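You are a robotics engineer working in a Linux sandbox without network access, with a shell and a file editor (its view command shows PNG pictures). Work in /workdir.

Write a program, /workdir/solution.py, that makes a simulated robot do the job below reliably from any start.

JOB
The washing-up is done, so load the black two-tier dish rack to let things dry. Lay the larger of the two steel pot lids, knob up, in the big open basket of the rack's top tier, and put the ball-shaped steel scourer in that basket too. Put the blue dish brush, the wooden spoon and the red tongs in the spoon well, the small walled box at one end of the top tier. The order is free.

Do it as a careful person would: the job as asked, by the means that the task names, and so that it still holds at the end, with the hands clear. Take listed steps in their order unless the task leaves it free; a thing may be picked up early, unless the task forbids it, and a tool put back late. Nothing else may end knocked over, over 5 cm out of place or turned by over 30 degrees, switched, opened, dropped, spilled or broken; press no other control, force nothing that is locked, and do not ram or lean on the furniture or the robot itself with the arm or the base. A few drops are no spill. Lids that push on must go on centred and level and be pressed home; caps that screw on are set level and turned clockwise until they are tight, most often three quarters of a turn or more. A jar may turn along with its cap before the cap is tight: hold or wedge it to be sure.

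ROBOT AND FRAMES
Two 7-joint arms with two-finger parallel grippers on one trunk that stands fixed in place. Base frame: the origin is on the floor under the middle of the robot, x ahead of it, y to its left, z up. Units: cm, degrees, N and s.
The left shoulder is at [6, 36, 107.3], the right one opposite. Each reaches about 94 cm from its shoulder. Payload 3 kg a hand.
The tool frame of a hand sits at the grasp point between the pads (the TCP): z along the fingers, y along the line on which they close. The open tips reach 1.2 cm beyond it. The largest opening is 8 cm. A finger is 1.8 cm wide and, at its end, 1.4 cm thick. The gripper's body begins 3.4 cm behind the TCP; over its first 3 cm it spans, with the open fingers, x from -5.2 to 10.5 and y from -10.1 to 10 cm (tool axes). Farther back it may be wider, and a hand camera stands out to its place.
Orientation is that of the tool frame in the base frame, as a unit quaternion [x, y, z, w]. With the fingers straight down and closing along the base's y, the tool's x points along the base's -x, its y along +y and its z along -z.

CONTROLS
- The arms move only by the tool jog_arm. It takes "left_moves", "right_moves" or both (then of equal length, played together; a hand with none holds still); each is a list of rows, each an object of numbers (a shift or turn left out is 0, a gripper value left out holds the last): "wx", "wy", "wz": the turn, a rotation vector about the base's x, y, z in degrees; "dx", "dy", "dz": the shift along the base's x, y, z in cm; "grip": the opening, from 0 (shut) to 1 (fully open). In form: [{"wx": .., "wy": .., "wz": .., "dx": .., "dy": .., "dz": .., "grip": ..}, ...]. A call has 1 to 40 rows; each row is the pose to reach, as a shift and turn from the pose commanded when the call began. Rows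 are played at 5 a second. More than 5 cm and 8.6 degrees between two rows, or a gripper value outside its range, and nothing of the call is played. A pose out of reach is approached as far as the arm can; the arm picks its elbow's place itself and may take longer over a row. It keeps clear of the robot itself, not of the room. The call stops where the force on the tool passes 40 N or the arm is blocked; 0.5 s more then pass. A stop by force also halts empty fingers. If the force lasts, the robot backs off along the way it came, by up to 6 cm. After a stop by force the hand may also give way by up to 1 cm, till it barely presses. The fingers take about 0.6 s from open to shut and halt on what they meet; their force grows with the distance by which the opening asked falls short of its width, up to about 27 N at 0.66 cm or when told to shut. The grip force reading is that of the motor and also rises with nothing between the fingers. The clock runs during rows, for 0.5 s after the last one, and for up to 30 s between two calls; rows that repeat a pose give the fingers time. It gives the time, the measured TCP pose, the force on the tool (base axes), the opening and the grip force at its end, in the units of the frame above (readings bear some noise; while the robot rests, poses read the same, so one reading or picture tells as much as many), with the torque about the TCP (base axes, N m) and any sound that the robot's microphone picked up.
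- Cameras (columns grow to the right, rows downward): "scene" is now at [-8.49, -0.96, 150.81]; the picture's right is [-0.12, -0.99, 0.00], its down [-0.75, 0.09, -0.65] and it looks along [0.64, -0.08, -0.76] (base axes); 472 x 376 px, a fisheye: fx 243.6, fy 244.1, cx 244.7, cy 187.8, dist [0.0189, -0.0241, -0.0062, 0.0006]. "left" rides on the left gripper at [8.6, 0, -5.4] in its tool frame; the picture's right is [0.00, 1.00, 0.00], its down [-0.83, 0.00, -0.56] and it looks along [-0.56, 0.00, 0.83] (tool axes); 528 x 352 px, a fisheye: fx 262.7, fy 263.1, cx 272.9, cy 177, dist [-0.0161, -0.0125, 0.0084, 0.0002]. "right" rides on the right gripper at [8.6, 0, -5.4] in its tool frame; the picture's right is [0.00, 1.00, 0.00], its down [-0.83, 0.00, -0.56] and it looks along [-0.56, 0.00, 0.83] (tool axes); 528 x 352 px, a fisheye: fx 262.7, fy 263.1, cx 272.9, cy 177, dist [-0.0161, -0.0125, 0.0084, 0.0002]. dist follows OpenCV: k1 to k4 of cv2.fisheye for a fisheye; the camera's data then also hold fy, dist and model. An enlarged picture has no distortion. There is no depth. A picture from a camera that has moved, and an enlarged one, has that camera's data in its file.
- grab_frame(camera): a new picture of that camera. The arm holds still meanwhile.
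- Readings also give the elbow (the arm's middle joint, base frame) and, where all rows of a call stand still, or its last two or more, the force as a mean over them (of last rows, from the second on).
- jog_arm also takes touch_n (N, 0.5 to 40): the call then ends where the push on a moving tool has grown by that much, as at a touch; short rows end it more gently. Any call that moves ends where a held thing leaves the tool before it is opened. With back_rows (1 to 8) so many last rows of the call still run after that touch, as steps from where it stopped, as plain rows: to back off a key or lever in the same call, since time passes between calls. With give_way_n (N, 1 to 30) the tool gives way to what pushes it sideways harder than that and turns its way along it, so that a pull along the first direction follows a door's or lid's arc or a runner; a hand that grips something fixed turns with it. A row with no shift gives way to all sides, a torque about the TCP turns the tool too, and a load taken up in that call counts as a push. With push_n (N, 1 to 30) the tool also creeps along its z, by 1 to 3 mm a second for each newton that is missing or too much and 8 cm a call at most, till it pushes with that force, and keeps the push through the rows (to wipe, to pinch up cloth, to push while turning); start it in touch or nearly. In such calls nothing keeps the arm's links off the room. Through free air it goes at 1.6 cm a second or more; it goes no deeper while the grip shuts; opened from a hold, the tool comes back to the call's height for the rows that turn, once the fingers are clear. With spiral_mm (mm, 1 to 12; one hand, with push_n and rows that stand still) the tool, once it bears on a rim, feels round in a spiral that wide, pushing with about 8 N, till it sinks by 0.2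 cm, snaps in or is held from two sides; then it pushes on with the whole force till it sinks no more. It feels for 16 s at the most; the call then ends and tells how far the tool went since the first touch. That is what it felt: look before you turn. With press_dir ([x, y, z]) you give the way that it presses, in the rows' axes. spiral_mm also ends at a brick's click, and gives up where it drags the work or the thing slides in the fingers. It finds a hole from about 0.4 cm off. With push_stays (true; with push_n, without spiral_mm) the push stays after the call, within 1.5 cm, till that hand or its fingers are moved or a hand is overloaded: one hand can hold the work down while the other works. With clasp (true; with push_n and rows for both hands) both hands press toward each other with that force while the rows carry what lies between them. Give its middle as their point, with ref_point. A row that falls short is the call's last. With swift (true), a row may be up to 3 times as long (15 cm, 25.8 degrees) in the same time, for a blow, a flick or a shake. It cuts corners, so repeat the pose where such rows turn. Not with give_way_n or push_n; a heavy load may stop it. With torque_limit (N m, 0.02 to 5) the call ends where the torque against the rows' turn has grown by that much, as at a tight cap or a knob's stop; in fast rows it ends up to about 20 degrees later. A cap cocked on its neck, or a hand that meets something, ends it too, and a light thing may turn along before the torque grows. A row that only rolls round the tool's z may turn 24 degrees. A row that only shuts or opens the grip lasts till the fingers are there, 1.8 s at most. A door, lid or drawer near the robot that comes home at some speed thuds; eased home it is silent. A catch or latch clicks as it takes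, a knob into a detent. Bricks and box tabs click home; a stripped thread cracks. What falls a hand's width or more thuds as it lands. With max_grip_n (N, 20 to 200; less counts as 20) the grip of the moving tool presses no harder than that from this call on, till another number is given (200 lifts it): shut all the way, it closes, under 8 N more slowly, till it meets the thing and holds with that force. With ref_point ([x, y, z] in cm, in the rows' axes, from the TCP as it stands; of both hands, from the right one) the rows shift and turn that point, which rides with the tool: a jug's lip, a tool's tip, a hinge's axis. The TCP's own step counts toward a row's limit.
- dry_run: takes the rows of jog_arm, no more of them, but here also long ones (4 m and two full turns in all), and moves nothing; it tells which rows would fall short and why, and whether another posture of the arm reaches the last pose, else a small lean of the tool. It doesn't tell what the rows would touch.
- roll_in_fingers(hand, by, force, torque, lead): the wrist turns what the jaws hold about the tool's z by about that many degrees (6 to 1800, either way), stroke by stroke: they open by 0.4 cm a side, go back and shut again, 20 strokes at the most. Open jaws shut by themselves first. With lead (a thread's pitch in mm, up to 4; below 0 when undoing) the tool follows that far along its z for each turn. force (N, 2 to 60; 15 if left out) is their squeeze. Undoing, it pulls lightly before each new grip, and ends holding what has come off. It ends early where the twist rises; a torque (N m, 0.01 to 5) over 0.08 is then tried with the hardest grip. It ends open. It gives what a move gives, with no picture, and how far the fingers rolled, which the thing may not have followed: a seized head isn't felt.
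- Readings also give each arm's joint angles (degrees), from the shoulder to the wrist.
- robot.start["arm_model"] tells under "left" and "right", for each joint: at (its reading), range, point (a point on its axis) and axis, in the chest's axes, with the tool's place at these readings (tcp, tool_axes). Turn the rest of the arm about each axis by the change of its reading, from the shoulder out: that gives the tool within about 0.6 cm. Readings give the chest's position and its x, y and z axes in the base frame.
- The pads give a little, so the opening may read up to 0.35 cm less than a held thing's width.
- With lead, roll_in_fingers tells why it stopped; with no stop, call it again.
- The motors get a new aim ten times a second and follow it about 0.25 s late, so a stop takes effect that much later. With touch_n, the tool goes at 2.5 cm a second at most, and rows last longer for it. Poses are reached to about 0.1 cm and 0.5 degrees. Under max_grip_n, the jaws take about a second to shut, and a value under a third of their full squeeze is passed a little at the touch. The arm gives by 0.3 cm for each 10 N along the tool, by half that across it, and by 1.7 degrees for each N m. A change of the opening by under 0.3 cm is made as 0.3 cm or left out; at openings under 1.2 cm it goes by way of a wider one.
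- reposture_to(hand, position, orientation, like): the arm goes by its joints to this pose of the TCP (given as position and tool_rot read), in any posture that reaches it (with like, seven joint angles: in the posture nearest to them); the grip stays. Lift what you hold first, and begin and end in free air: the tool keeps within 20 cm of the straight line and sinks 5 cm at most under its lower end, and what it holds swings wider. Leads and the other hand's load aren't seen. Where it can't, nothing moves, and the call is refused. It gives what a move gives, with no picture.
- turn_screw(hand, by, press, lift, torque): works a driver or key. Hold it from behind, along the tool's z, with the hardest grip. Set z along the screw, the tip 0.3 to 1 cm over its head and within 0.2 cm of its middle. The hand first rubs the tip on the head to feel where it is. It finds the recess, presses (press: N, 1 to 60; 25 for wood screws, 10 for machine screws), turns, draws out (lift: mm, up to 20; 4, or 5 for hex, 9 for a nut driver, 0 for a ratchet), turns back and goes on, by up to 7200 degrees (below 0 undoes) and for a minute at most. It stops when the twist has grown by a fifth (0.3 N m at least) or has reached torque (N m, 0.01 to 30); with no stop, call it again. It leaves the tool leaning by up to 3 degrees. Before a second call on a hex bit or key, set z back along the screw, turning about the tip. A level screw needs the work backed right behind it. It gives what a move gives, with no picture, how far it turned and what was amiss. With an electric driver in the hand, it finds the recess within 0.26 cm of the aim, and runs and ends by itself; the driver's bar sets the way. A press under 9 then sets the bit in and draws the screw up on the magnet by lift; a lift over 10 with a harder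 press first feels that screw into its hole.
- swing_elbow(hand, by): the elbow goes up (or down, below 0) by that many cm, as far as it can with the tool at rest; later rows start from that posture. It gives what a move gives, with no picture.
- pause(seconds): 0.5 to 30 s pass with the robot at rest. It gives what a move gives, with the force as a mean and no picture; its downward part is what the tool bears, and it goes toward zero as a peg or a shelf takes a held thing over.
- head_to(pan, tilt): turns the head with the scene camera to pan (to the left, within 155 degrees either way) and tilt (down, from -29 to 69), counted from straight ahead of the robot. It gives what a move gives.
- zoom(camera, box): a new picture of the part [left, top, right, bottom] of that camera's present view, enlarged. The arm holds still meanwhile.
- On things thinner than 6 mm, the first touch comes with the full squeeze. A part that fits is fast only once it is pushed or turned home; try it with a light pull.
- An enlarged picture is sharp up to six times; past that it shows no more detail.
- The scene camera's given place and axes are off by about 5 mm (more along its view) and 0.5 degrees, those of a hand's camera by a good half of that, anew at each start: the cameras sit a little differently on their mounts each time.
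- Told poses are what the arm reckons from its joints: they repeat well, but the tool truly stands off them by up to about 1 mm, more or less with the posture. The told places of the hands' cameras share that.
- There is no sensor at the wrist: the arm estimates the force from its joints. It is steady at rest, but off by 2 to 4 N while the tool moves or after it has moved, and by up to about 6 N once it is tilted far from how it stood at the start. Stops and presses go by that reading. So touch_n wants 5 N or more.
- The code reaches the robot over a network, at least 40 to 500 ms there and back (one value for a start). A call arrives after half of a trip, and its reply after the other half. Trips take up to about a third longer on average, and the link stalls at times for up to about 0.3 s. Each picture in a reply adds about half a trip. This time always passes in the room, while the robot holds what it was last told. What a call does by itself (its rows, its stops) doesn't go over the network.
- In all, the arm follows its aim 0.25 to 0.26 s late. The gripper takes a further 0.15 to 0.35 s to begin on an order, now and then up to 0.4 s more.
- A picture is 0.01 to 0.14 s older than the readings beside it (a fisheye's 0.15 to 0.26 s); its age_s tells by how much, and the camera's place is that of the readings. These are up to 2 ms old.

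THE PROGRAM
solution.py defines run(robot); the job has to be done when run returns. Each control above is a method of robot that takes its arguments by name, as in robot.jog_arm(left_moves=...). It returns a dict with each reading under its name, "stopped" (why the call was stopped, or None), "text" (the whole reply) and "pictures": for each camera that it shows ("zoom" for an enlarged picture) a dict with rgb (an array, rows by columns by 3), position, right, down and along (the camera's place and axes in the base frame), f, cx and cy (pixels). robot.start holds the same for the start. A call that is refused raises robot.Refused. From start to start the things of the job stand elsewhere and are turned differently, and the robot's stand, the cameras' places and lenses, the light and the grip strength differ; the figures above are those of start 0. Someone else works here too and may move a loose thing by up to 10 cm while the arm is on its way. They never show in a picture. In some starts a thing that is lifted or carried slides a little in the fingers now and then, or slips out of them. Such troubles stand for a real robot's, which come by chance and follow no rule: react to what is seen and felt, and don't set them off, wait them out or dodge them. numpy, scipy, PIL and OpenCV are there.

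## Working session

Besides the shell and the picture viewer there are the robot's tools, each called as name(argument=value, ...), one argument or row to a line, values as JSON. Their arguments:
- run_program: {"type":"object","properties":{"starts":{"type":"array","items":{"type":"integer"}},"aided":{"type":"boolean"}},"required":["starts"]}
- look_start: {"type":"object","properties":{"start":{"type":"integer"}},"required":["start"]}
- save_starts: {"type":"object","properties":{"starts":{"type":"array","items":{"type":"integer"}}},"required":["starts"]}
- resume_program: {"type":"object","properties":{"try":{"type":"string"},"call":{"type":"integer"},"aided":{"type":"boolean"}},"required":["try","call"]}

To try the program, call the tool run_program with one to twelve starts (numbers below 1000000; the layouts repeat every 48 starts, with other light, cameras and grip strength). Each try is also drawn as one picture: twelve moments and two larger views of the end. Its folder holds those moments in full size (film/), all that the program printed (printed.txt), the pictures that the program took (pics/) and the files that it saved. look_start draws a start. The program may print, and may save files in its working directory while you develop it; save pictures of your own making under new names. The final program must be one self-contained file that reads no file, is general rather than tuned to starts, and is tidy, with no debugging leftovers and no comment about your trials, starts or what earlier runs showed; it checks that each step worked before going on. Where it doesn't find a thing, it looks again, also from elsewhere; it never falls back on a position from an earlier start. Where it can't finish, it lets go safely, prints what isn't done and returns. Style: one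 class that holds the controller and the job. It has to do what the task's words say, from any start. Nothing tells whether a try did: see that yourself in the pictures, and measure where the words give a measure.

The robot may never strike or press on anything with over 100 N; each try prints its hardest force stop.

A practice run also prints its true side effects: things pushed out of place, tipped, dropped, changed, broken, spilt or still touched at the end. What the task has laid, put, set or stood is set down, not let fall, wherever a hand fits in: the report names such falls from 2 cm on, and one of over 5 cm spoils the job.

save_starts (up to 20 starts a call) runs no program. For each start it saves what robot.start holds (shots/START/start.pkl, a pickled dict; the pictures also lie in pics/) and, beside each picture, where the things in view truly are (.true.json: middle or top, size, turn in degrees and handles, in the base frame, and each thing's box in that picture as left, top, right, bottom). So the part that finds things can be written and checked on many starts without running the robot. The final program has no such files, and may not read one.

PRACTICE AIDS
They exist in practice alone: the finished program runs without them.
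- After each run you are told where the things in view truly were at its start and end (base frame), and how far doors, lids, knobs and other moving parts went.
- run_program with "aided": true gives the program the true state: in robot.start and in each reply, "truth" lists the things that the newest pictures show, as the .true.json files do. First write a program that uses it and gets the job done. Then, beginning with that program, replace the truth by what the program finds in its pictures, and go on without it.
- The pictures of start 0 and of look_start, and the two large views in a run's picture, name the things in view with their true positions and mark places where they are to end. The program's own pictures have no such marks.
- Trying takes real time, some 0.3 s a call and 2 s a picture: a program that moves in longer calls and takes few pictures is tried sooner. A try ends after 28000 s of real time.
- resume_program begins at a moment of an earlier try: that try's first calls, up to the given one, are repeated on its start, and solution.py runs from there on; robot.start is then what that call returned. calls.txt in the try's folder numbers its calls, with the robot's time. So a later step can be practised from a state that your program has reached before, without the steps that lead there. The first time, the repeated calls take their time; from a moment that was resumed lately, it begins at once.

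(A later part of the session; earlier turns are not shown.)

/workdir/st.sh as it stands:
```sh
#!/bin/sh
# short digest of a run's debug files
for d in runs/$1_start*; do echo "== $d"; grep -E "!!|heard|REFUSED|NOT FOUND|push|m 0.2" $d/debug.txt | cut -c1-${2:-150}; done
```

```bash
cd /workdir; ls; ./st.sh 041 | head -150
```

```text
a.png
a.txt
all.txt
b.png
b.txt
dev.py
ed.py
final.sh
geo.py
kin.py
lib0.py
ll.py
lv.py
m0.png
m1.png
mk.sh
mkx.sh
mont.py
o103.png
o113.png
old
p
pics
pv.py
rp.py
runs
shots
solution.py
src
st.sh
start0
t1.py
t10.py
t11.py
t12.py
t13.py
t14.py
t15.py
t16.py
t2.py
t3.py
t4.py
t5.py
t6.py
t7.py
t8.py
t8.txt
t8_after.txt
t8_before.txt
t8_brush.txt
t8_lid.txt
t8_scourer.txt
t8_spoon.txt
t8_tongs.txt
t8a.txt
t8b.txt
t9.py
v1.py
v10.py
v11.py
v12.py
v13.py
v14.py
v15.py
v16.py
v17.py
v18.py
v19.py
v2.py
v20.py
v21.py
v22.py
v23.py
v24.py
v25.py
v25.sh
v26.py
v27.py
v28.py
v29.py
v3.py
v30.py
v31.py
v32.py
v33.py
v34.py
v4.py
v5.py
v6.py
v7.py
v8.py
v9.py
vv.py
x
== runs/041_start1036
!! large lid: the right hand met something on its way
!! large lid: it has left the fingers
   #121 jog_ t=210 [61.52, 14.87, 105.71] w0.0 the held thing left the tool; the commanded p heard: thud
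!! large lid: it has left the fingers
!! The rack is loaded.
== runs/041_start1037
   plan left push m 1.0 cost 10.0 hold [0. 0. 0.] z [ 0.5 -0.2 -0.9] 2s
!! The rack is loaded.
== runs/041_start1038
!! scourer: it is no longer where it was seen
!! no plan True
!! no plan True
!! The rack is loaded.
== runs/041_start1039
!! The rack is loaded.
== runs/041_start1040
!! The rack is loaded.
== runs/041_start1041
!! The rack is loaded.
== runs/041_start1042
!! wooden spoon: it has left the fingers
!! wooden spoon: it has left the fingers
!! The rack is loaded.
== runs/041_start1043
!! The rack is loaded.
== runs/041_start1044
!! The rack is loaded.
== runs/041_start1045
   REFUSED reposture_to it found no way there; nothing moved [-53.3  28.6  43.2  49.3 -10.5 112.6  65.8] [ 10.   26.7  14.7  54.   49.9  91.8 103.3] [
!! The rack is loaded.
== runs/041_start1046
!! The rack is loaded.
== runs/041_start1047
!! large lid: it has left the fingers
!! large lid: the fingers did not take it (opening 0.0 cm)
!! large lid: it has left the fingers
!! large lid: it has left the fingers
!! tongs: it has left the fingers
!! The rack is loaded.
```

```bash
cd /workdir; cat final.sh; cat mk.sh; wc -l p/*; cat runs/041_start1047/debug.txt | cut -c1-220 | head -150
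```

```text
#!/bin/sh
cd /workdir; cat p/1_head.py p/1b_vision.py p/2_control.py p/3_vision.py p/4_job.py p/5_run.py > solution.py; python3 -c "import ast;ast.parse(open('solution.py').read())"
#!/bin/sh
cd /workdir; cat p/1_head.py p/1b_vision.py p/2_control.py p/3_vision.py p/4_job.py p/8_truth.py p/9_aided.py > solution.py; python3 -c "import ast;ast.parse(open('solution.py').read())"
  334 p/1_head.py
  204 p/1b_vision.py
  412 p/2_control.py
  160 p/3_vision.py
  164 p/4_job.py
    4 p/5_run.py
   15 p/8_truth.py
  104 p/9_aided.py
 1397 total
#12 t=13 rack [ 63.7 -24.7   0.1] true [ 63.7 -24.9] -180.0
#23 t=28 found large lid [ 0.7 41.4  0. ] dir [0. 0. 1.] roll 0 err [ 0.3 -0.2  0. ]
   plan right direct m 1.0 cost 3.5 hold [0. 0. 5.] z [ 0.3 -0.1 -1. ] put [ 63.9 -28.1 112.6] 0s
   hover [-0.5  0.4  0. ] err [-0.2  0.1  0. ]
   #33 jog_ t=50 [64.23, 16.7, 98.09] w1.22 the held thing left the tool; the commanded p
!! large lid: it has left the fingers
#54 t=77 found large lid [ 1.1 41.6  0. ] dir [0. 0. 1.] roll 0 err [ 0.2 -0.3  0. ]
   plan right direct m 1.0 cost 3.5 hold [0. 0. 5.] z [ 0.3  0.1 -1. ] put [ 63.8 -28.  112.6] 0s
   hover [-0.5  0.2  0. ] err [-0.9  1.4 -0.1]
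!! large lid: the fingers did not take it (opening 0.0 cm)
#84 t=127 found large lid [ 4.3 34.8  0. ] dir [0. 0. 1.] roll 0 err [ 0.2 -0.1  0. ]
   plan left relay m 1.0 cost 1.6 hold [0. 0. 5.] z [ 0.  0. -1.] put [62.6 18.3 91. ] 4s
   hover [-0.3  0.4  0. ] err [-0.1  0.3  0. ]
   #96 jog_ t=155 [62.63, 18.2, 90.95] w4.05 touch
#109 t=173 found large lid [-0.8 42.4  0. ] dir [0. 0. 1.] roll 0 err [ 0.2 -0.2  0. ]
   plan right direct m 1.0 cost 1.6 hold [0. 0. 5.] z [ 0.  0. -1.] put [ 63.9 -28.1 112.6] 0s
   hover [-0.5  0.2  0. ] err [-0.3  0.   0. ]
   #118 jog_ t=192 [62.79, 17.73, 97.97] w0.0 the held thing left the tool; the commanded p
!! large lid: it has left the fingers
#138 t=218 found large lid [-0.3 42.1  0. ] dir [0. 0. 1.] roll 0 err [ 0.3 -0.2  0. ]
   plan right direct m 1.0 cost 2.0 hold [0. 0. 5.] z [ 0.  0. -1.] put [ 63.9 -28.2 112.6] 0s
   hover [-0.5  0.   0. ] err [-0.2 -0.1  0. ]
   #149 jog_ t=241 [61.67, 15.8, 103.36] w0.0 the held thing left the tool; the commanded p
!! large lid: it has left the fingers
#170 t=271 found large lid [-0.5 41.4  0. ] dir [0. 0. 1.] roll 0 err [ 0.2 -0.1  0. ]
   plan right direct m 1.0 cost 2.3 hold [0. 0. 5.] z [ 0.  0. -1.] put [ 63.8 -28.1 112.6] 0s
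   hover [-0.3  0.   0. ] err [-0.1 -0.1  0. ]
   #184 jog_ t=305 [63.88, -28.1, 113.65] w4.05 touch
#197 t=324 found large lid [ 0.1 -3.1 22.1] dir [-0.  0.  1.] roll 0 err [-0.2  0.  -0.3] STOWED [ 0.2 -3.1 25.2] 0
#206 t=336 found scourer [ 1.  58.9  0. ] dir [0. 0. 1.] roll 0 err [ 0.2 -0.2  0. ]
   plan left relay m 1.0 cost 0.4 hold [0.  0.  1.6] z [ 0.  0. -1.] put [62.6 14.2 87.6] 4s
   hover [-0.3  0.   0. ] err [-0.1 -0.1  0. ]
   #219 jog_ t=367 [62.59, 14.2, 87.59] w4.18 touch
   opened 4.18 -> 7.96 0.0 y [ 0.3 -1.   0. ]
#233 t=387 found scourer [-0.9 38.5  0. ] dir [0. 0. 1.] roll 0 err [-0.1 -0.6  0. ]
   plan right direct m 1.0 cost 8.7 hold [-0.5  0.5  1.6] z [ 0.  0. -1.] put [ 64.6 -41.3 106.6] 0s
   hover [-0.2  0.5  0. ] err [-0.3 -0.1  0. ]
   opened 4.25 -> 7.96 0.1 y [-1. -0. -0.]
#259 t=441 found scourer [  0.3 -17.2  18.3] dir [0. 0. 1.] roll 0 err [-0.3 -0.3  0.7] STOWED [  0.7 -17.   19.3] 0
#268 t=454 found wooden spoon [ 1.8 69.4  0.6] dir [1. 0. 0.] roll 0 err [ 0.3 -0.3  0. ]
   plan left direct m 1.0 cost 3.9 hold [21.   0.   0.7] z [ 0.  0. -1.] put [ 55.2  -0.3 118.2] 0s
   hover [-0.1  0.3  0. ] err [ 0.2 -0.   0. ]
   held w 1.12 foot moved [-0.3  0.  -0.9] err [0.1 0.1 0. ] err [ 0.1 -0.2 -0.2]
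#297 t=513 found wooden spoon [-8.7 20.  27.3] dir [-0.   0.8  0.6] roll 180 err [-0.3 -0.1  0.6] STOWED [-8.4 20.  26.8] 39
#305 t=523 found tongs [ -0.5 -37.3   1.5] dir [ 0.6 -0.8  0. ] roll -180 err [0.1 0.  0. ]
   plan right direct m 1.0 cost 3.3 hold [18.3  2.4 -0.4] z [ 0.1  0.2 -1. ] put [ 64.2  -2.1 117.2] 0s
   hover [-0.2 -0.   0. ] err [-0.2 -0.   0. ]
   #313 jog_ t=539 [63.68, -67.92, 94.92] w0.0 the held thing left the tool; the commanded p
!! tongs: it has left the fingers
#332 t=562 found tongs [  0.1 -38.7   1.5] dir [ 0.6 -0.8  0. ] roll 0 err [-0.   0.1  0. ]
   plan right direct m 1.0 cost 3.8 hold [18.3 -2.4  0.4] z [ 0.1  0.2 -1. ] put [ 64.2  -2.  117.2] 0s
   hover [-0.1 -0.1  0. ] err [-0.1 -0.   0. ]
   held w 0.37 foot moved [-0.3 -0.   2.7] err [ 0.3 -1.1  1.3] err [ 0.3 -0.5  0.3]
   #347 jog_ t=601 [64.06, -1.61, 117.27] w0.37 touch
#359 t=617 found tongs [-2.  19.7 26.1] dir [-0.   0.8  0.6] roll 180 err [ 0.1  0.4 -0.4] STOWED [-3.6 19.7 26.9] 37
#369 t=632 found dish brush [17.1 55.9  1.9] dir [-0.   1.  -0.1] roll 0 err [-0.1 -0.1 -0. ]
   plan left direct m 1.0 cost 9.5 hold [20.6  0.   0.4] z [ 0.  -0.2 -1. ] put [ 57.8  -1.8 120. ] 0s
   hover [-0.1  0.3  0. ] err [-0.3  0.2 -0. ]
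   held w 2.41 foot moved [ 0.4 -0.   2.6] err [-0.1  0.1  0.5] err [-0.1  0.1  0.2]
   #385 jog_ t=673 [57.72, -1.24, 121.62] w2.41 touch
#397 t=692 found dish brush [-7.  17.6 26.9] dir [-0.1  0.8  0.5] roll 0 err [ 0.1  0.  -0.6] STOWED [-7.1 17.6 27.1] 58
!! The rack is loaded.
```

```bash
cd /workdir; cat p/1_head.py p/4_job.py 2>/dev/null || ls p
```

```text
"""Loads the dish rack: large lid and scourer into the basket; spoon, tongs and brush into the spoon well.

Each thing is found by fitting its outline to hand camera pictures from several sides. It is then taken straight
into the rack, or first shifted or pushed to where that can be done, and looked for again after every step.

Lengths are in cm and angles in degrees. A pose is a 4 x 4 matrix in the base frame.
"""
from itertools import product

import cv2
import numpy as np
from scipy import ndimage
from scipy.spatial import cKDTree
from scipy.spatial.transform import Rotation

X, Y, UP = np.eye(3)
HANDS = ('right', 'left')


# Geometry

def unit(v):
    v = np.asarray(v, float)
    return v / np.maximum(np.linalg.norm(v, axis=-1, keepdims=True), 1e-9)


def turn(axis, degrees):
    return Rotation.from_rotvec(unit(axis) * degrees, degrees=True).as_matrix()


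def pose(position, rotation=np.eye(3)):
    T = np.tile(np.eye(4), (*np.shape(position)[:-1], 1, 1))
    T[..., :3, :3], T[..., :3, 3] = rotation, position
    return T


def shifted(T, by):
    T = np.array(T)
    T[..., :3, 3] += by
    return T


def carried(T, points):
    """Points given in the frame T (or in a stack of frames), in the base frame."""
    points = np.asarray(points, float)[..., :3]
    if points.ndim == 1:
        return T[..., :3, :3] @ points + T[..., :3, 3]
    return points @ np.swapaxes(T[..., :3, :3], -1, -2) + T[..., None, :3, 3]


def pointing(origin, direction):
    """The frame whose x runs along the direction and whose y is level."""
    x = unit(direction)
    y = unit(np.cross(UP, x))
    return pose(origin, np.stack([x, y, np.cross(x, y)], -1))


def rolled(degrees):
    return pose([0, 0, 0], turn(X, degrees))


def quarter_roll(T):
    """How far a frame is rolled about its x, to the nearest quarter turn."""
    return 90 * round(np.degrees(np.arctan2(T[2, 1], T[2, 2])) / 90)


def grid(*axes):
    return np.stack(np.meshgrid(*axes, indexing='ij'), -1).astype(float)


def row(first, last, count):
    return np.linspace(first, last, count).tolist()


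def ring(radius, count, *rest):
    return [[radius * np.cos(a), radius * np.sin(a), *rest] for a in np.arange(count) * 2 * np.pi / count]


# The robot. The tables describe the right arm; the left one is its mirror image.

HEAD = np.array([-8.5, 0, 151])
SHOULDER = {'right': np.array([6, -36, 107.3]), 'left': np.array([6, 36, 107.3])}
LINKS = [(0, 0, 0), (0, 0, -90), (0, 31.6, 90), (8.25, 0, 90), (-8.25, 38.4, -90), (0, 0, 90), (8.8, 0, 90)]
JOINT_SIGN = np.array([1, 1, 1, -1, 1, -1, 1.0])
JOINT_ZERO = np.array([0, 0, 0, 0, 0, 180, 0.0])
JOINT_LOW = np.array([-164, -99, -164, 6, -164, -33, -209.0])
JOINT_HIGH = np.array([164, 99, 164, 174, 164, 179, 119.0])
HAND_LENGTH, WRIST_OFFSET, WRIST_REACH, STRETCHED_ELBOW = 20.7, 8.8, 70.5, 29
FINGERS_DOWN = np.diag([-1.0, 1.0, -1.0])
FULL_OPENING, FINGER_REACH = 8.0, 1.2
CAMERA_PLACE = np.array([8.6, 0, -5.4])

# Spheres (x, y, z, radius) that fill the forearm and wrist, by link, and the hand, in the tool frame.
ARM_SPHERES = {
    3: row([0, 0, -5, 6.3], [0, 0, 5, 6.3], 3),
    4: (row([0, 0, -32, 6], [0, 0, -21, 6], 3) + row([0, 4, -17, 5], [0, 8.8, -5, 4.4], 4)
        + row([0, 8.3, 0, 5.2], [0, -1, 0, 5.4], 3)),
    6: row([0, 0, -4, 4.9], [0, 0, 8, 4.7], 4) + [[4.6, 4.6, 8.3, 2.8]],
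}
HAND_SPHERES = np.array(
    [s for z in (-5.7, -8, -10.5) for s in row([0, -8, z, 2.3], [0, 8, z, 2.3], 8)]
    + [[x, y, -4.2, 0.8] for x in (-1.3, 1.3) for y in (-9.4, -5, 5, 9.4)]
    + [[-4.3, 0, -5.1, 0.9], [-3.7, 0, -6.4, 2], [9.2, 0, -6.3, 2.1], [6, 0, -8.8, 1.2]])


def mirror(hand):
    return np.array([1, -1 if hand == 'left' else 1, 1, 1.0])


def link_frames(hand, joints):
    """The seven link frames and the tool frame for each row of joint angles."""
    angles = np.radians(np.atleast_2d(joints) * JOINT_SIGN + JOINT_ZERO)
    T = pose(SHOULDER['right'])
    frames = []
    for (a, d, twist), angle in zip(LINKS, angles.T):
        ca, sa, c, s = np.cos(np.radians(twist)), np.sin(np.radians(twist)), np.cos(angle), np.sin(angle)
        step = np.tile([[0, 0, 0, a], [0, 0, -sa, -d * sa], [0, 0, ca, d * ca], [0, 0, 0, 1.0]], (len(angle), 1, 1))
        step[:, :3, 0] = np.column_stack([c, s * ca, s * sa])
        step[:, :3, 1] = np.column_stack([-s, c * ca, c * sa])
        T = T @ step
        frames.append(T)
    frames.append(T @ pose([0, 0, HAND_LENGTH], turn(UP, 180)))
    return np.stack(frames, 1) * np.outer(mirror(hand), mirror(hand))


def solve_joints(hand, goals, seeds, rounds):
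    """Damped least squares from the seeds: joint angles for the tool poses, and which of them are reached."""
    joints = np.array(seeds, float)
    busy = np.arange(len(joints))
    for _ in range(rounds):
        frames = link_frames(hand, joints[busy])
        tool, goal = frames[:, 7], goals[busy]
        twist = Rotation.from_matrix(goal[:, :3, :3] @ tool[:, :3, :3].transpose(0, 2, 1)).as_rotvec()
        error = np.hstack([(goal[:, :3, 3] - tool[:, :3, 3]) / 30, twist])
        size = np.linalg.norm(error, axis=1)
        off = size > 2e-3
        busy, frames, error, size = busy[off], frames[off], error[off], size[off]
        if not len(busy):
            break
        axes = frames[:, :7, :3, 2] * JOINT_SIGN[:, None] * mirror(hand)[1]
        J = np.concatenate([np.cross(axes, frames[:, 7:, :3, 3] - frames[:, :7, :3, 3]) / 30, axes], 2)
        error *= np.minimum(1, 0.5 / size)[:, None]
        step = J @ np.linalg.solve(J.transpose(0, 2, 1) @ J + 0.002 * np.eye(6), error[..., None])
        joints[busy] = np.clip(joints[busy] + np.degrees(step[..., 0]), JOINT_LOW + 4, JOINT_HIGH - 4)
    return joints, ~np.isin(np.arange(len(joints)), busy)


def seed_joints(hand, goals, swivels):
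    """Rough postures for the tool poses, with the elbow swung aside by the given angles."""
    way = (goals[:, :3, 3] - SHOULDER[hand]) * mirror(hand)[:3]
    seeds = np.tile([0, 30, 0, 70, 0, 80, 0.0], (len(goals), 1))
    seeds[:, 0] = np.degrees(np.arctan2(way[:, 1], way[:, 0])) - 0.7 * swivels
    seeds[:, 2] = swivels
    left_over = link_frames(hand, seeds)[:, 7, :3, :3].transpose(0, 2, 1) @ goals[:, :3, :3]
    roll = np.arctan2(left_over[:, 1, 0] - left_over[:, 0, 1], left_over[:, 0, 0] + left_over[:, 1, 1])
    middle = (JOINT_LOW[6] + JOINT_HIGH[6]) / 2
    seeds[:, 6] = (np.degrees(roll) * mirror(hand)[1] - middle + 180) % 360 - 180 + middle
    return seeds


def within_reach(hand, tools):
    """The tool poses, drawn level toward the shoulder where the arm would be too short."""
    for _ in range(3):
        along = tools[..., :3, 2]
        flange = tools[..., :3, 3] - HAND_LENGTH * along - SHOULDER[hand]
        wrist = flange - WRIST_OFFSET * unit(np.cross(along, np.cross(flange, along)))
        excess = np.maximum(np.linalg.norm(wrist, axis=-1, keepdims=True) - WRIST_REACH, 0)
        tools = shifted(tools, -excess * unit(wrist * [1, 1, 0]))
    return tools


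def fingertips(opening):
    """The outer corners of the fingers' ends."""
    return [[x, y, FINGER_REACH] for x in (-0.9, 0.9) for y in (-opening / 2 - 1.4, opening / 2 + 1.4)]


def hand_spheres(opening):
    """The hand with its fingers; these may brush past things, so they count as thin."""
    fingers = [[0, side * (opening / 2 + out), z, radius]
               for side in (-1, 1) for out, z, radius in ((0.7, 0.3, -0.3), (1.3, -2.2, 0.6))]
    return np.vstack([HAND_SPHERES, fingers])


# The kitchen and the rack. The rack's frame stands on the counter under the middle of its top rim, with x
# toward its back and y toward the end that has the spoon well.

COUNTER = 86.0
COUNTER_FRONT = -13.3
RIM_X, RIM_Y, RIM_TOP, RIM_TUBE = 13.75, 22.75, 27.4, 0.7
TIER_FLOOR, ARCH_TOP = 17.6, 22.2
DIVIDER_Y, WELL_BACK, WELL_FRONT = 7.95, 1.05, -10.65
RACK_BOXES = np.array([
    [[-15.7, -23.2, 0], [14, 23.2, 8]],
    [[-RIM_X, -RIM_Y, 0], [RIM_X, RIM_Y, TIER_FLOOR]],
    [[-RIM_X, -RIM_Y, 0], [-12.2, RIM_Y, RIM_TOP]],
    [[12.3, -RIM_Y, 0], [RIM_X, RIM_Y, RIM_TOP]],
    [[-RIM_X, -RIM_Y, 0], [RIM_X, -21.35, RIM_TOP]],
    [[-RIM_X, 21.35, 0], [RIM_X, RIM_Y, RIM_TOP]],
    [[-RIM_X, DIVIDER_Y - 0.2, 0], [RIM_X, DIVIDER_Y + 0.2, 25.8]],
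    [[WELL_BACK - 0.2, DIVIDER_Y, 0], [WELL_BACK + 0.2, RIM_Y, 25.3]],
])
TRAVEL_HEIGHT = COUNTER + RIM_TOP + 9

# The things. A round thing's frame is at the middle of its underside. A utensil's frame is at its foot (bowl,
# head or hinge: the heavy end, which goes into the well), with x along it.

LID, SCOURER, SPOON, TONGS, BRUSH = THINGS = 'large lid', 'scourer', 'wooden spoon', 'tongs', 'dish brush'
RACK, WIRES = 'dish rack', 'scourer from close by'
ROUND = (LID, SCOURER)
LID_RADIUS, KNOB_HEIGHT, LEG_ANGLE = 10.7, 5.0, 6.7
LENGTH = {TONGS: 28.0, BRUSH: 25.3, SPOON: 29.8}
BRUSH_SPINE = [[x, 0, np.interp(x, [4, 8, 11, 18], [0.3, 0.8, 0.7, 0])] for x in np.linspace(5, 24, 14)]


def leg_frame(side):
    return pose([0, 0.25 * side, 0], turn(UP, side * LEG_ANGLE))


def on_legs(points):
    """Points given along one leg of the tongs, with y outward, on both legs."""
    return [point for side in (-1, 1) for point in carried(leg_frame(side), np.multiply(points, [1, side, 1])).tolist()]


def mirrored(points):
    return [[x, side * y, z] for x, y, z in points for side in (-1, 1)]


def balls(centres, radius):
    return [[*centre, radius] for centre in centres]


def rim_outline(outward):
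    corner = np.array([RIM_X, RIM_Y]) + outward
    sides = row([-corner[0], -20], [-corner[0], 20], 20) + row([-11, -corner[1]], [11, -corner[1]], 16)
    return [[side * x, side * y, RIM_TOP - RIM_TUBE] for x, y in sides for side in (-1, 1)]


def well_outline(outward):
    return (row([-10, DIVIDER_Y - outward, 25.8], [10, DIVIDER_Y - outward, 25.8], 10)
            + row([WELL_BACK + outward, 10, 25.3], [WELL_BACK + outward, 19, 25.3], 5))


# Spheres (x, y, z, radius) that fill each thing.
SHAPES = {name: np.array(spheres) for name, spheres in {
    LID: ring(LID_RADIUS - 0.8, 28, 0.8, 0.8) + ring(6, 14, 1.5, 1.5) + [[0, 0, 3.6, 2.2]],
    SCOURER: ring(1.4, 8, 1.75, 1.75),
    TONGS: balls(on_legs(row([3, 0, 0], [27, 0, 0], 14) + row([25.5, 0, -0.7], [25.5, 0, 0.7], 2)), 0.8)
    + row([1.2, 0, -0.4, 1.1], [1.2, 0, 0.4, 1.1], 2),
    BRUSH: balls(ring(1.1, 6, -1.1) + np.array([2.6, 0, 0]), 1.7) + balls(BRUSH_SPINE, 0.8),
    SPOON: balls(mirrored([[3, 1.5, 0.2], [5.5, 1.5, 0.2], [0.9, 0.4, 0.2]]), 0.8)
    + balls(row([8, 0, 0], [29.2, 0, 0], 14), 0.55),
}.items()}

# What each thing looks like: points that show its colour, and points beside them that do not.
OUTLINES = {
    RACK: (rim_outline(-1.9) + rim_outline(-1.3) + 2 * well_outline(-0.7) + 2 * well_outline(0.7),
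           rim_outline(-0.3) + rim_outline(0.4) + 4 * well_outline(0)),
    LID: (ring(10.2, 36, 0.8) + ring(3.6, 8, 3.5), ring(11.2, 36, 0.8) + ring(1.5, 16, 5.6)),
    SCOURER: (ring(2, 12, 2.2) + ring(0.9, 4, 3), ring(4.4, 16, 1.6)),
    WIRES: (ring(1.7, 12, 3.3) + ring(3.1, 20, 2.2), ring(4.3, 20, 1.7) + ring(0.3, 8, 3.2)),
    TONGS: (on_legs(row([4, 0, -0.5], [17.3, 0, -0.5], 7) + row([4, 0, 0.5], [17.3, 0, 0.5], 7)
                    + row([23.2, 0, 0], [27.5, 0, 0], 4) + [[25.5, 0, -1], [25.5, 0, 1]]) + [[1, 0, 1.4], [1, 0, -1.4]],
            on_legs(row([18.8, 0, 0], [21.6, 0, 0], 3) + [[29, 0, 0], [30, 0, 0]])),
    BRUSH: (BRUSH_SPINE + mirrored(row([12, 0.6, 0.6], [23.5, 0.7, 0], 5)) + list(ring(1.5, 8, 0.2) + 2.7 * X),
            mirrored(row([8, 1.9, 0.7], [24, 2, 0], 5)
                     + [[26, 0.3, 0], [27, 0.3, 0], [-0.4, 0.3, 0.2], [2.7, 3, 0.2]])),
    SPOON: (row([1, 0, 0.2], [29.2, 0, 0], 20) + mirrored([[2, 1.3, 0.6], [4.2, 1.8, 0.6], [6.4, 1.3, 0.6]]),
            mirrored(row([10, 1.5, 0], [28, 1.5, 0], 6)
                     + [[30.5, 0.2, 0], [31.5, 0.2, 0], [-0.7, 0.3, 0.6], [4.2, 3.2, 0.6]])),
}

# The fingers' opening on coming down, their range in a proper hold, and how much wider they go to let go.
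PICK_OPENING = {LID: 8, SCOURER: 8, TONGS: 4.4, BRUSH: 5, SPOON: 4}
HELD_WIDTH = {LID: (3.3, 4.8), SCOURER: (2.0, 7.0), TONGS: (0.15, 3.3), BRUSH: (0.7, 3.2), SPOON: (0.6, 1.6)}
RELEASE_SLACK = {LID: 2.8, SCOURER: 6, TONGS: 1.5, BRUSH: 1.4, SPOON: 1.3}

# A finger fits between the tongs' legs from this far from the hinge on, with the fingers opened by this much.
LEGS_PART, LEG_OPENING = 11, 2.6

# The lid lies on the arches by the divider, and the scourer between it and the end wall. For each: the rack's x
# and y, the heights at which it may be let go (best first), and the shifts that lead out from there. The scourer
# is held a little off its middle, so that the fingers go between two arches.
BASKET_PLACES = {LID: (0.2, -3.4, [ARCH_TOP - 0.6], [[0, 0, 3], [0, 0, 14.8]]),
                 SCOURER: (0.9, -17.25, [19.0, 19.4, 20.6], [[0, -0.4, 3], [0, 0.6, 17.4]])}
SCOURER_OFFSET = 0.7

# For each utensil: how far from its foot it may be held (best first) to go into the well, or just to be shifted,
# and its lane in the well, as the rack's x at the foot and at the rim that it leans on.
HOLDS = {TONGS: (18.4, 22.4, 16.6), BRUSH: (19, 17.5, 20.5), SPOON: (21, 19, 23)}
OTHER_HOLDS = {TONGS: (14, 12, 5.5), BRUSH: (15, 12, 8), SPOON: (13, 16)}
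LANES = {SPOON: (-8.5, -8.4), TONGS: (-0.9, -1.9), BRUSH: (-4.3, -5.8)}

# The clearance that a plan keeps: an ample one if that can be had, else a scant one.
MARGINS = (1.0, 0.2)
MOST_STEPS = 12


def middle(name):
    return LENGTH[name] / 2 * X if name in LENGTH else np.zeros(3)


def undersides(name, poses):
    """The height of the lowest point of each sphere of the thing."""
    return carried(poses, SHAPES[name])[..., 2] - SHAPES[name][:, 3]


def lies_on_one_leg(name, place):
    """Whether these are tongs with one leg above the other, rather than with both standing on edge."""
    return name == TONGS and quarter_roll(place) % 180 != 0


def laid_flat(name, place):
    """The thing at rest on the counter, with its middle, heading and upper side as they are at this place."""
    if name in ROUND:
        return pose([*place[:2, 3], COUNTER])
    heading = unit(place[:3, 0] * [1, 1, 0]) + np.outer(np.linspace(-0.2, 0.2, 41), UP)
    poses = pointing(np.zeros_like(heading), heading) @ rolled(quarter_roll(place)) @ pose(-middle(name))
    lowest = undersides(name, poses).min(1)
    return shifted(poses[lowest.argmax()], [*carried(place, middle(name))[:2], COUNTER - lowest.max()])


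def leaning_in_well(name, roll, above_rim):
    """The utensil in the rack's frame, with its foot by the divider and its shaft that far above the rim."""
    foot_x, rim_x = LANES[name]
    radii = SHAPES[name][:, 3]
    for slope in np.radians(np.arange(30, 65)):
        goal = pointing([foot_x, 0, 0], [rim_x - foot_x, 13, 13 * np.tan(slope)]) @ rolled(roll)
        _, left, low = (carried(goal, SHAPES[name]) - radii[:, None]).min(0)
        goal = shifted(goal, [0, DIVIDER_Y + 1.1 - left, TIER_FLOOR - low])
        _, y, z = (carried(goal, SHAPES[name]) - [0, RIM_Y - RIM_TUBE, RIM_TOP - RIM_TUBE]).T
        along, above = y * np.cos(slope) + z * np.sin(slope), z * np.cos(slope) - y * np.sin(slope)
        if (above - radii)[np.abs(along) < 1.5].min() > RIM_TUBE + above_rim:
            break
    return goal

    # Handling

    def is_holding(self, hand):
        return self.width(hand) > 0.15 and self.state[f'{hand}_finger_force'] > 5

    def check_held(self, hand):
        if not self.is_holding(hand):
            raise RuntimeError('it has left the fingers')

    def feel_to(self, hand, goal, tolerance=0.6, speed=4):
        """Moves on gently, and fails if the hand meets something before the goal."""
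        for _ in range(2):
            if self.jog(hand, goal, speed, touch_n=8) < tolerance:
                return
        raise RuntimeError(f'the {hand} hand met something on its way')

    def pick(self, name, place, plan):
        hand, (low, hover, high) = plan['hand'], plan['pick']
        self.travel(hand, plan['pick_joints'][2])
        self.grip(hand, self.pick_opening(name, place, plan['hold'][0, 3]))
        self.jog(hand, hover)
        low = self.recheck(hand, name, place) @ low
        self.jog(hand, shifted(low, 4.5 * UP))
        self.feel_to(hand, low)
        for _ in range(2):
            if self.state['stopped']:
                self.jog(hand, shifted(self.tool(hand), 0.12 * UP))
            self.grip(hand, 0)
            if not self.state['stopped']:
                break
        if not HELD_WIDTH[name][0] < self.width(hand) < HELD_WIDTH[name][1]:
            raise RuntimeError(f'the fingers did not take it (opening {self.width(hand)} cm)')
        for goal in (hover, high)[:plan['stage']]:
            self.jog(hand, goal, 10)
            self.check_held(hand)

    def carry(self, name, place, plan):
        """Brings the held thing above its goal. Returns the plan, made anew if a utensil has shifted on the way."""
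        hand = plan['hand']
        self.reposture(hand, plan['put_joints'][plan['stage']])
        self.check_held(hand)
        if name in ROUND or not plan['into_rack']:
            return plan
        hold = self.measure_hold(hand, name, plan['hold'])
        foot_shift = np.linalg.norm((np.linalg.inv(hold) - np.linalg.inv(plan['hold']))[:3, 3])
        here = (0, hold, None, np.tile(self.joints(hand), (3, 1)))
        anew = foot_shift > 1.8 and self.plan_move(hand, name, [here], *self.rack_goals(name, place))
        if not anew and foot_shift > 3:
            raise RuntimeError('it has shifted in the fingers')
        if not anew:
            return plan
        self.reposture(hand, anew['put_joints'][2])
        self.check_held(hand)
        return dict(anew, into_rack=True)

    def set_down(self, hand, name, path, early, sink=0.8):
        """Lowers the held thing until it touches, at most so much earlier than planned, lets go and draws back."""
        low, near, high = path
        self.feel_to(hand, near)
        self.check_held(hand)
        if self.jog(hand, shifted(low, -sink * UP), 1.5, touch_n=6 if sink else 9) > sink + early:
            self.feel_to(hand, shifted(low, -sink * UP), sink + early, 1.5)
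        self.grip(hand, self.width(hand) + RELEASE_SLACK[name])
        self.jog(hand, within_reach(hand, shifted(self.tool(hand), 4.5 * UP)), 4, touch_n=10)
        self.jog(hand, high)

    def move(self, name, place, plan):
        """Picks the thing up and sets it down at its goal; if that cannot be done, it goes back to its place."""
        hand, stage, way = plan['hand'], plan['stage'], plan
        self.pick(name, place, plan)
        try:
            way = self.carry(name, place, plan)
            self.set_down(hand, name, way['put'], early=2.5 if name in ROUND else 3.5,
                          sink=0 if name == SCOURER and plan['into_rack'] else 0.8)
        except RuntimeError:
            if self.is_holding(hand):
                self.jog(hand, way['put'][stage])
                self.reposture(hand, plan['pick_joints'][stage])
                self.set_down(hand, name, plan['pick'], early=5, sink=0.3)
            raise

    def push(self, name, place, plan):
        hand, (_, hover, begin, end, after, high) = plan['hand'], plan['push']
        self.travel(hand, plan['joints'][0])
        self.jog(hand, hover)
        correction = self.recheck(hand, name, place)
        self.grip(hand, 0)
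        self.feel_to(hand, correction @ begin)
        self.feel_to(hand, correction @ end, 3)
        self.jog(hand, after)
        self.jog(hand, high)

    def back_off(self, hand, name):
        """Lets go of whatever the hand may hold and raises it."""
        self.grip(hand, self.width(hand) + RELEASE_SLACK[name])
        now = self.tool(hand)
        self.jog(hand, within_reach(hand, shifted(now, max(TRAVEL_HEIGHT + 3 - now[2, 3], 0) * UP)))

    # The job

    def take_step(self, name, place):
        plan = self.plan_step(name, place)
        if not plan:
            place = self.find(name, least_looks=2)
            plan = self.plan_step(name, place) or self.plan_step(name, place, generous=False)
        if not plan:
            raise RuntimeError('the hands cannot get at it')
        hand = plan['hand']
        self.steps[name] += 1
        self.surveys.clear()
        self.make_way_for(hand)
        try:
            if 'push' in plan:
                self.push(name, place, plan)
            else:
                self.move(name, place, plan)
                self.likely_zone[name] = self.zone_of(plan['put'][0][:3, 3])
        except RuntimeError as setback:
            print(f'{name}: {setback}')
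            self.setbacks[name] += 1
            self.likely_zone[name] = self.zone_of(self.tool(hand)[:3, 3])
            self.back_off(hand, name)
            self.surveys['rack'] = [self.survey('rack', 0)]

    def stow(self, name):
        """Takes steps with the thing until it is seen in its place in the rack."""
        place = self.find(name)
        while not self.is_stowed(name, place):
            self.stowed.pop(name, None)
            if self.steps[name] >= MOST_STEPS:
                raise RuntimeError('it could not be put in its place')
            self.take_step(name, place)
            place = self.find(name)
        self.stowed[name] = place

    def load_rack(self):
        """Goes through the things until a whole round has needed no handling. Returns what is not done, and why."""
        while True:
            undone, steps_before = {}, sum(self.steps.values())
            for name in THINGS:
                try:
                    self.stow(name)
                except RuntimeError as reason:
                    undone[name] = reason
            if sum(self.steps.values()) == steps_before:
                return undone

    def run(self):
        try:
            self.find_rack()
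            self.watch_well()
            undone = self.load_rack()
        except RuntimeError as reason:
            undone = dict.fromkeys(THINGS, reason)
        for hand in HANDS:
            try:
                self.park(hand)
            except RuntimeError as reason:
                undone[f'drawing back the {hand} hand'] = reason
        for what, reason in undone.items():
            print(f'Not done: {what}: {reason}')
        if not undone:
            print('The rack is loaded.')
```

```bash
cd /workdir; ls runs/041_start1047 runs/041_start1047/film | head -40; sed -n '24,40p;112,122p;142,152p;174,186p' runs/041_start1047/calls.txt | cut -c1-260; cat p/9_aided.py
```

```text
runs/041_start1047:
calls.txt
debug.txt
film
film.png
log.pkl
pics
printed.txt
solution.py

runs/041_start1047/film:
00_0s.png
01_21s.png
02_60s.png
03_83s.png
04_121s.png
05_155s.png
06_222s.png
07_277s.png
08_387s.png
09_482s.png
10_630s.png
11_700s.png
24 32.0 s reposture_to
25 34.9 s reposture_to
26 37.0 s reposture_to
27 38.8 s jog_arm
28 42.1 s jog_arm
29 42.2 s zoom
30 43.3 s jog_arm
31 45.7 s jog_arm
32 47.9 s jog_arm
33 49.5 s jog_arm
34 51.0 s jog_arm
35 54.0 s jog_arm
36 55.4 s jog_arm
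37 57.6 s reposture_to
38 59.8 s reposture_to
39 60.0 s zoom
40 61.3 s reposture_to
112 180.8 s jog_arm
113 184.2 s jog_arm
114 184.4 s zoom
115 185.5 s jog_arm
116 188.0 s jog_arm
117 190.1 s jog_arm
118 191.6 s jog_arm
119 193.2 s jog_arm
120 196.4 s jog_arm
121 198.5 s jog_arm
122 200.4 s reposture_to
142 228.9 s jog_arm
143 232.2 s jog_arm
144 232.3 s zoom
145 233.7 s jog_arm
146 236.1 s jog_arm
147 238.3 s jog_arm
148 239.7 s jog_arm
149 241.0 s jog_arm
150 242.4 s jog_arm
151 245.2 s jog_arm
152 246.8 s jog_arm
174 280.7 s jog_arm
175 283.9 s jog_arm
176 284.0 s zoom
177 286.0 s jog_arm
178 288.4 s jog_arm
179 290.0 s jog_arm
180 291.4 s jog_arm
181 295.2 s jog_arm
182 297.1 s reposture_to
183 302.4 s jog_arm
184 304.9 s jog_arm
185 306.3 s jog_arm
186 308.7 s jog_arm


import pickle, time
DBG = open('debug.txt', 'w')
_print = print
def dbg(*a): _print(*a, file=DBG, flush=True)
def print(*a): _print(*a); dbg('!!', *a)


class Tap:
    """Counts calls, logs replies and keeps the newest truth."""
    def __init__(self, robot):
        self.r, self.start, self.Refused, self.n, self.truth, self.fresh = robot, robot.start, robot.Refused, 0, {}, []
        self.note(robot.start)

    def note(self, reply):
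        if reply.get('pictures'): self.shot = reply['pictures'].get('zoom')
        if reply.get('truth') is not None and reply.get('pictures'):
            self.fresh = [t['name'] for t in reply['truth']]
            for t in reply['truth']: self.truth[t['name']] = t

    def __getattr__(self, name):
        def call(**kw):
            self.n += 1
            try: reply = getattr(self.r, name)(**kw)
            except self.Refused as e:
                self.n -= 1; h = kw.get('hand'); dbg('   REFUSED', name, e, *([np.array(self.last[h + '_joint angles']), np.array(kw['like']), self.last[h + '_position'], np.array(kw['position'])] if h else [])); raise
            self.note(reply); self.last = reply if 'left_position' in reply else self.last
            extra = [l for l in reply['text'].split('\n') if not l.startswith(('left_', 'right_', 'chest', 'head', 'time_s')) and 'joints allow' not in l and l.strip() and not l.startswith('stops so far')]
            if name in ('jog_arm', 'reposture_to') and (reply.get('stopped') or extra):
                h = kw.get('hand') or ('left' if 'left_moves' in kw else 'right')
                why = (reply.get('stopped') or '').split('): ')[-1][:45].replace('the force on the tool changed by as much as w', 'touch')
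                dbg('   #%d %s t=%.0f %s w%s' % (self.n, name[:4], reply['time_s'], reply[h + '_position'], reply[h + '_gripper_width']), why, *[e[:150] for e in extra if not e.startswith('stopped')])
            return reply
        return call


class Logged(DishRackJob):
    def __init__(self, robot):
        super().__init__(Tap(robot)); self.log = []; self.tag = 'rack wide'
        np.set_printoptions(precision=1, suppress=True, linewidth=200)

    def say(self, *a): dbg('#%d t=%.0f' % (self.robot.n, self.state['time_s']), *a)

    def picture(self, camera):
        view = super().picture(camera); shot = self.robot.shot; hand = camera if camera in HANDS else getattr(self, 'busy', 'left')
        self.log.append(dict(tag=self.tag, n=self.robot.n, hand=camera, tool=self.tool(hand), width=self.width(hand), truth=dict(self.robot.truth), fresh=self.robot.fresh,
                             rack=self.rack, extra=getattr(self, 'extra', None), granite=self.counter_tone.get(camera),
                             shot={k: v for k, v in shot.items() if k != 'rgb'}, png=cv2.imencode('.png', np.asarray(shot['rgb']))[1]))
        return view

    def survey(self, zone, offset):
        self.tag = 'survey %s %d' % (zone, self.robot.n)
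        views = super().survey(zone, offset); w = self.robot.truth.get('dish rack spoon well'); self.tag = 'other'
        if zone == 'rack':
            now = np.r_[self.rack[:2, 3], np.degrees(np.arcsin(self.rack[1, 0]))]
            if np.abs(now - getattr(self, 'told', 0)).max() > 0.5:
                self.told = now; self.say('rack', now, *(['true', true_rack(w)[:2, 3], w['yaw']] if w else []))
        return views

    def off(self, name, place):
        t = self.robot.truth.get(TRUE_NAMES[name])
        return 'err %s' % (carried(place, HANDLE[name]) - (t.get('handles') or [t['centre']])[0]) if t else ''

    def find(self, name, least_looks=1):
        try: place = super().find(name, least_looks)
        except RuntimeError: self.say('NOT FOUND', name, self.robot.truth.get(TRUE_NAMES[name], {}).get('centre')); raise
        t = self.robot.truth.get(TRUE_NAMES[name]); ok = self.is_stowed(name, place)
        if not (ok and name in getattr(self, 'said', {})):
            self.say('found', name, self.in_rack_frame(name, place), 'dir', place[:3, 0] if name not in ROUND else place[:3, 2], 'roll', quarter_roll(place), self.off(name, place),
                     *(['STOWED', carried(np.linalg.inv(self.rack), t['centre']) if t else '', t and t['tilt']] if ok else []))
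        if ok: self.said = {**getattr(self, 'said', {}), name: 1}
        return place

    def recheck(self, hand, name, place):
        self.tag = 'hover ' + name; self.extra = place
        move = super().recheck(hand, name, place)
        dbg('   hover', carried(move @ place, HANDLE[name]) - carried(place, HANDLE[name]), self.off(name, move @ place))
        return move

    def measure_hold(self, hand, name, hold):
        self.tag = 'held ' + name; self.extra = hold; self.busy = hand
        new = super().measure_hold(hand, name, hold)
        dbg('   held w', self.width(hand), 'foot moved', np.linalg.inv(new)[:3, 3] - np.linalg.inv(hold)[:3, 3], self.off(name, self.tool(hand) @ np.linalg.inv(hold)), self.off(name, self.tool(hand) @ np.linalg.inv(new)))
        return new

    def grip(self, hand, opening):
        before = self.width(hand); super().grip(hand, opening)
        if self.tool(hand)[2, 3] < 112 and opening > 7 and before > 3: dbg('   opened', before, '->', self.width(hand), self.state[f'{hand}_finger_force'], 'y', self.tool(hand)[:3, 1])

    def plan_step(self, name, place, generous=True):
        t0 = time.time(); plan = super().plan_step(name, place, generous)
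        if not plan: dbg('!! no plan', generous); return plan
        kind = 'push' if 'push' in plan else 'direct' if plan['into_rack'] else 'relay'
        dbg('   plan', plan['hand'], kind, 'm', self.margin, 'cost %.1f' % plan['cost'], 'hold', plan.get('hold', np.eye(4))[:3, 3], 'z', (plan.get('pick') if kind != 'push' else plan['push'][2:])[0][:3, 2], *(['put', plan['put'][0][:3, 3]] if kind != 'push' else []), '%.0fs' % (time.time() - t0))
        return plan


def run(robot):
    job = Logged(robot)
    try:
        job.run()
    finally:
        pickle.dump(job.log, open('log.pkl', 'wb'))
```

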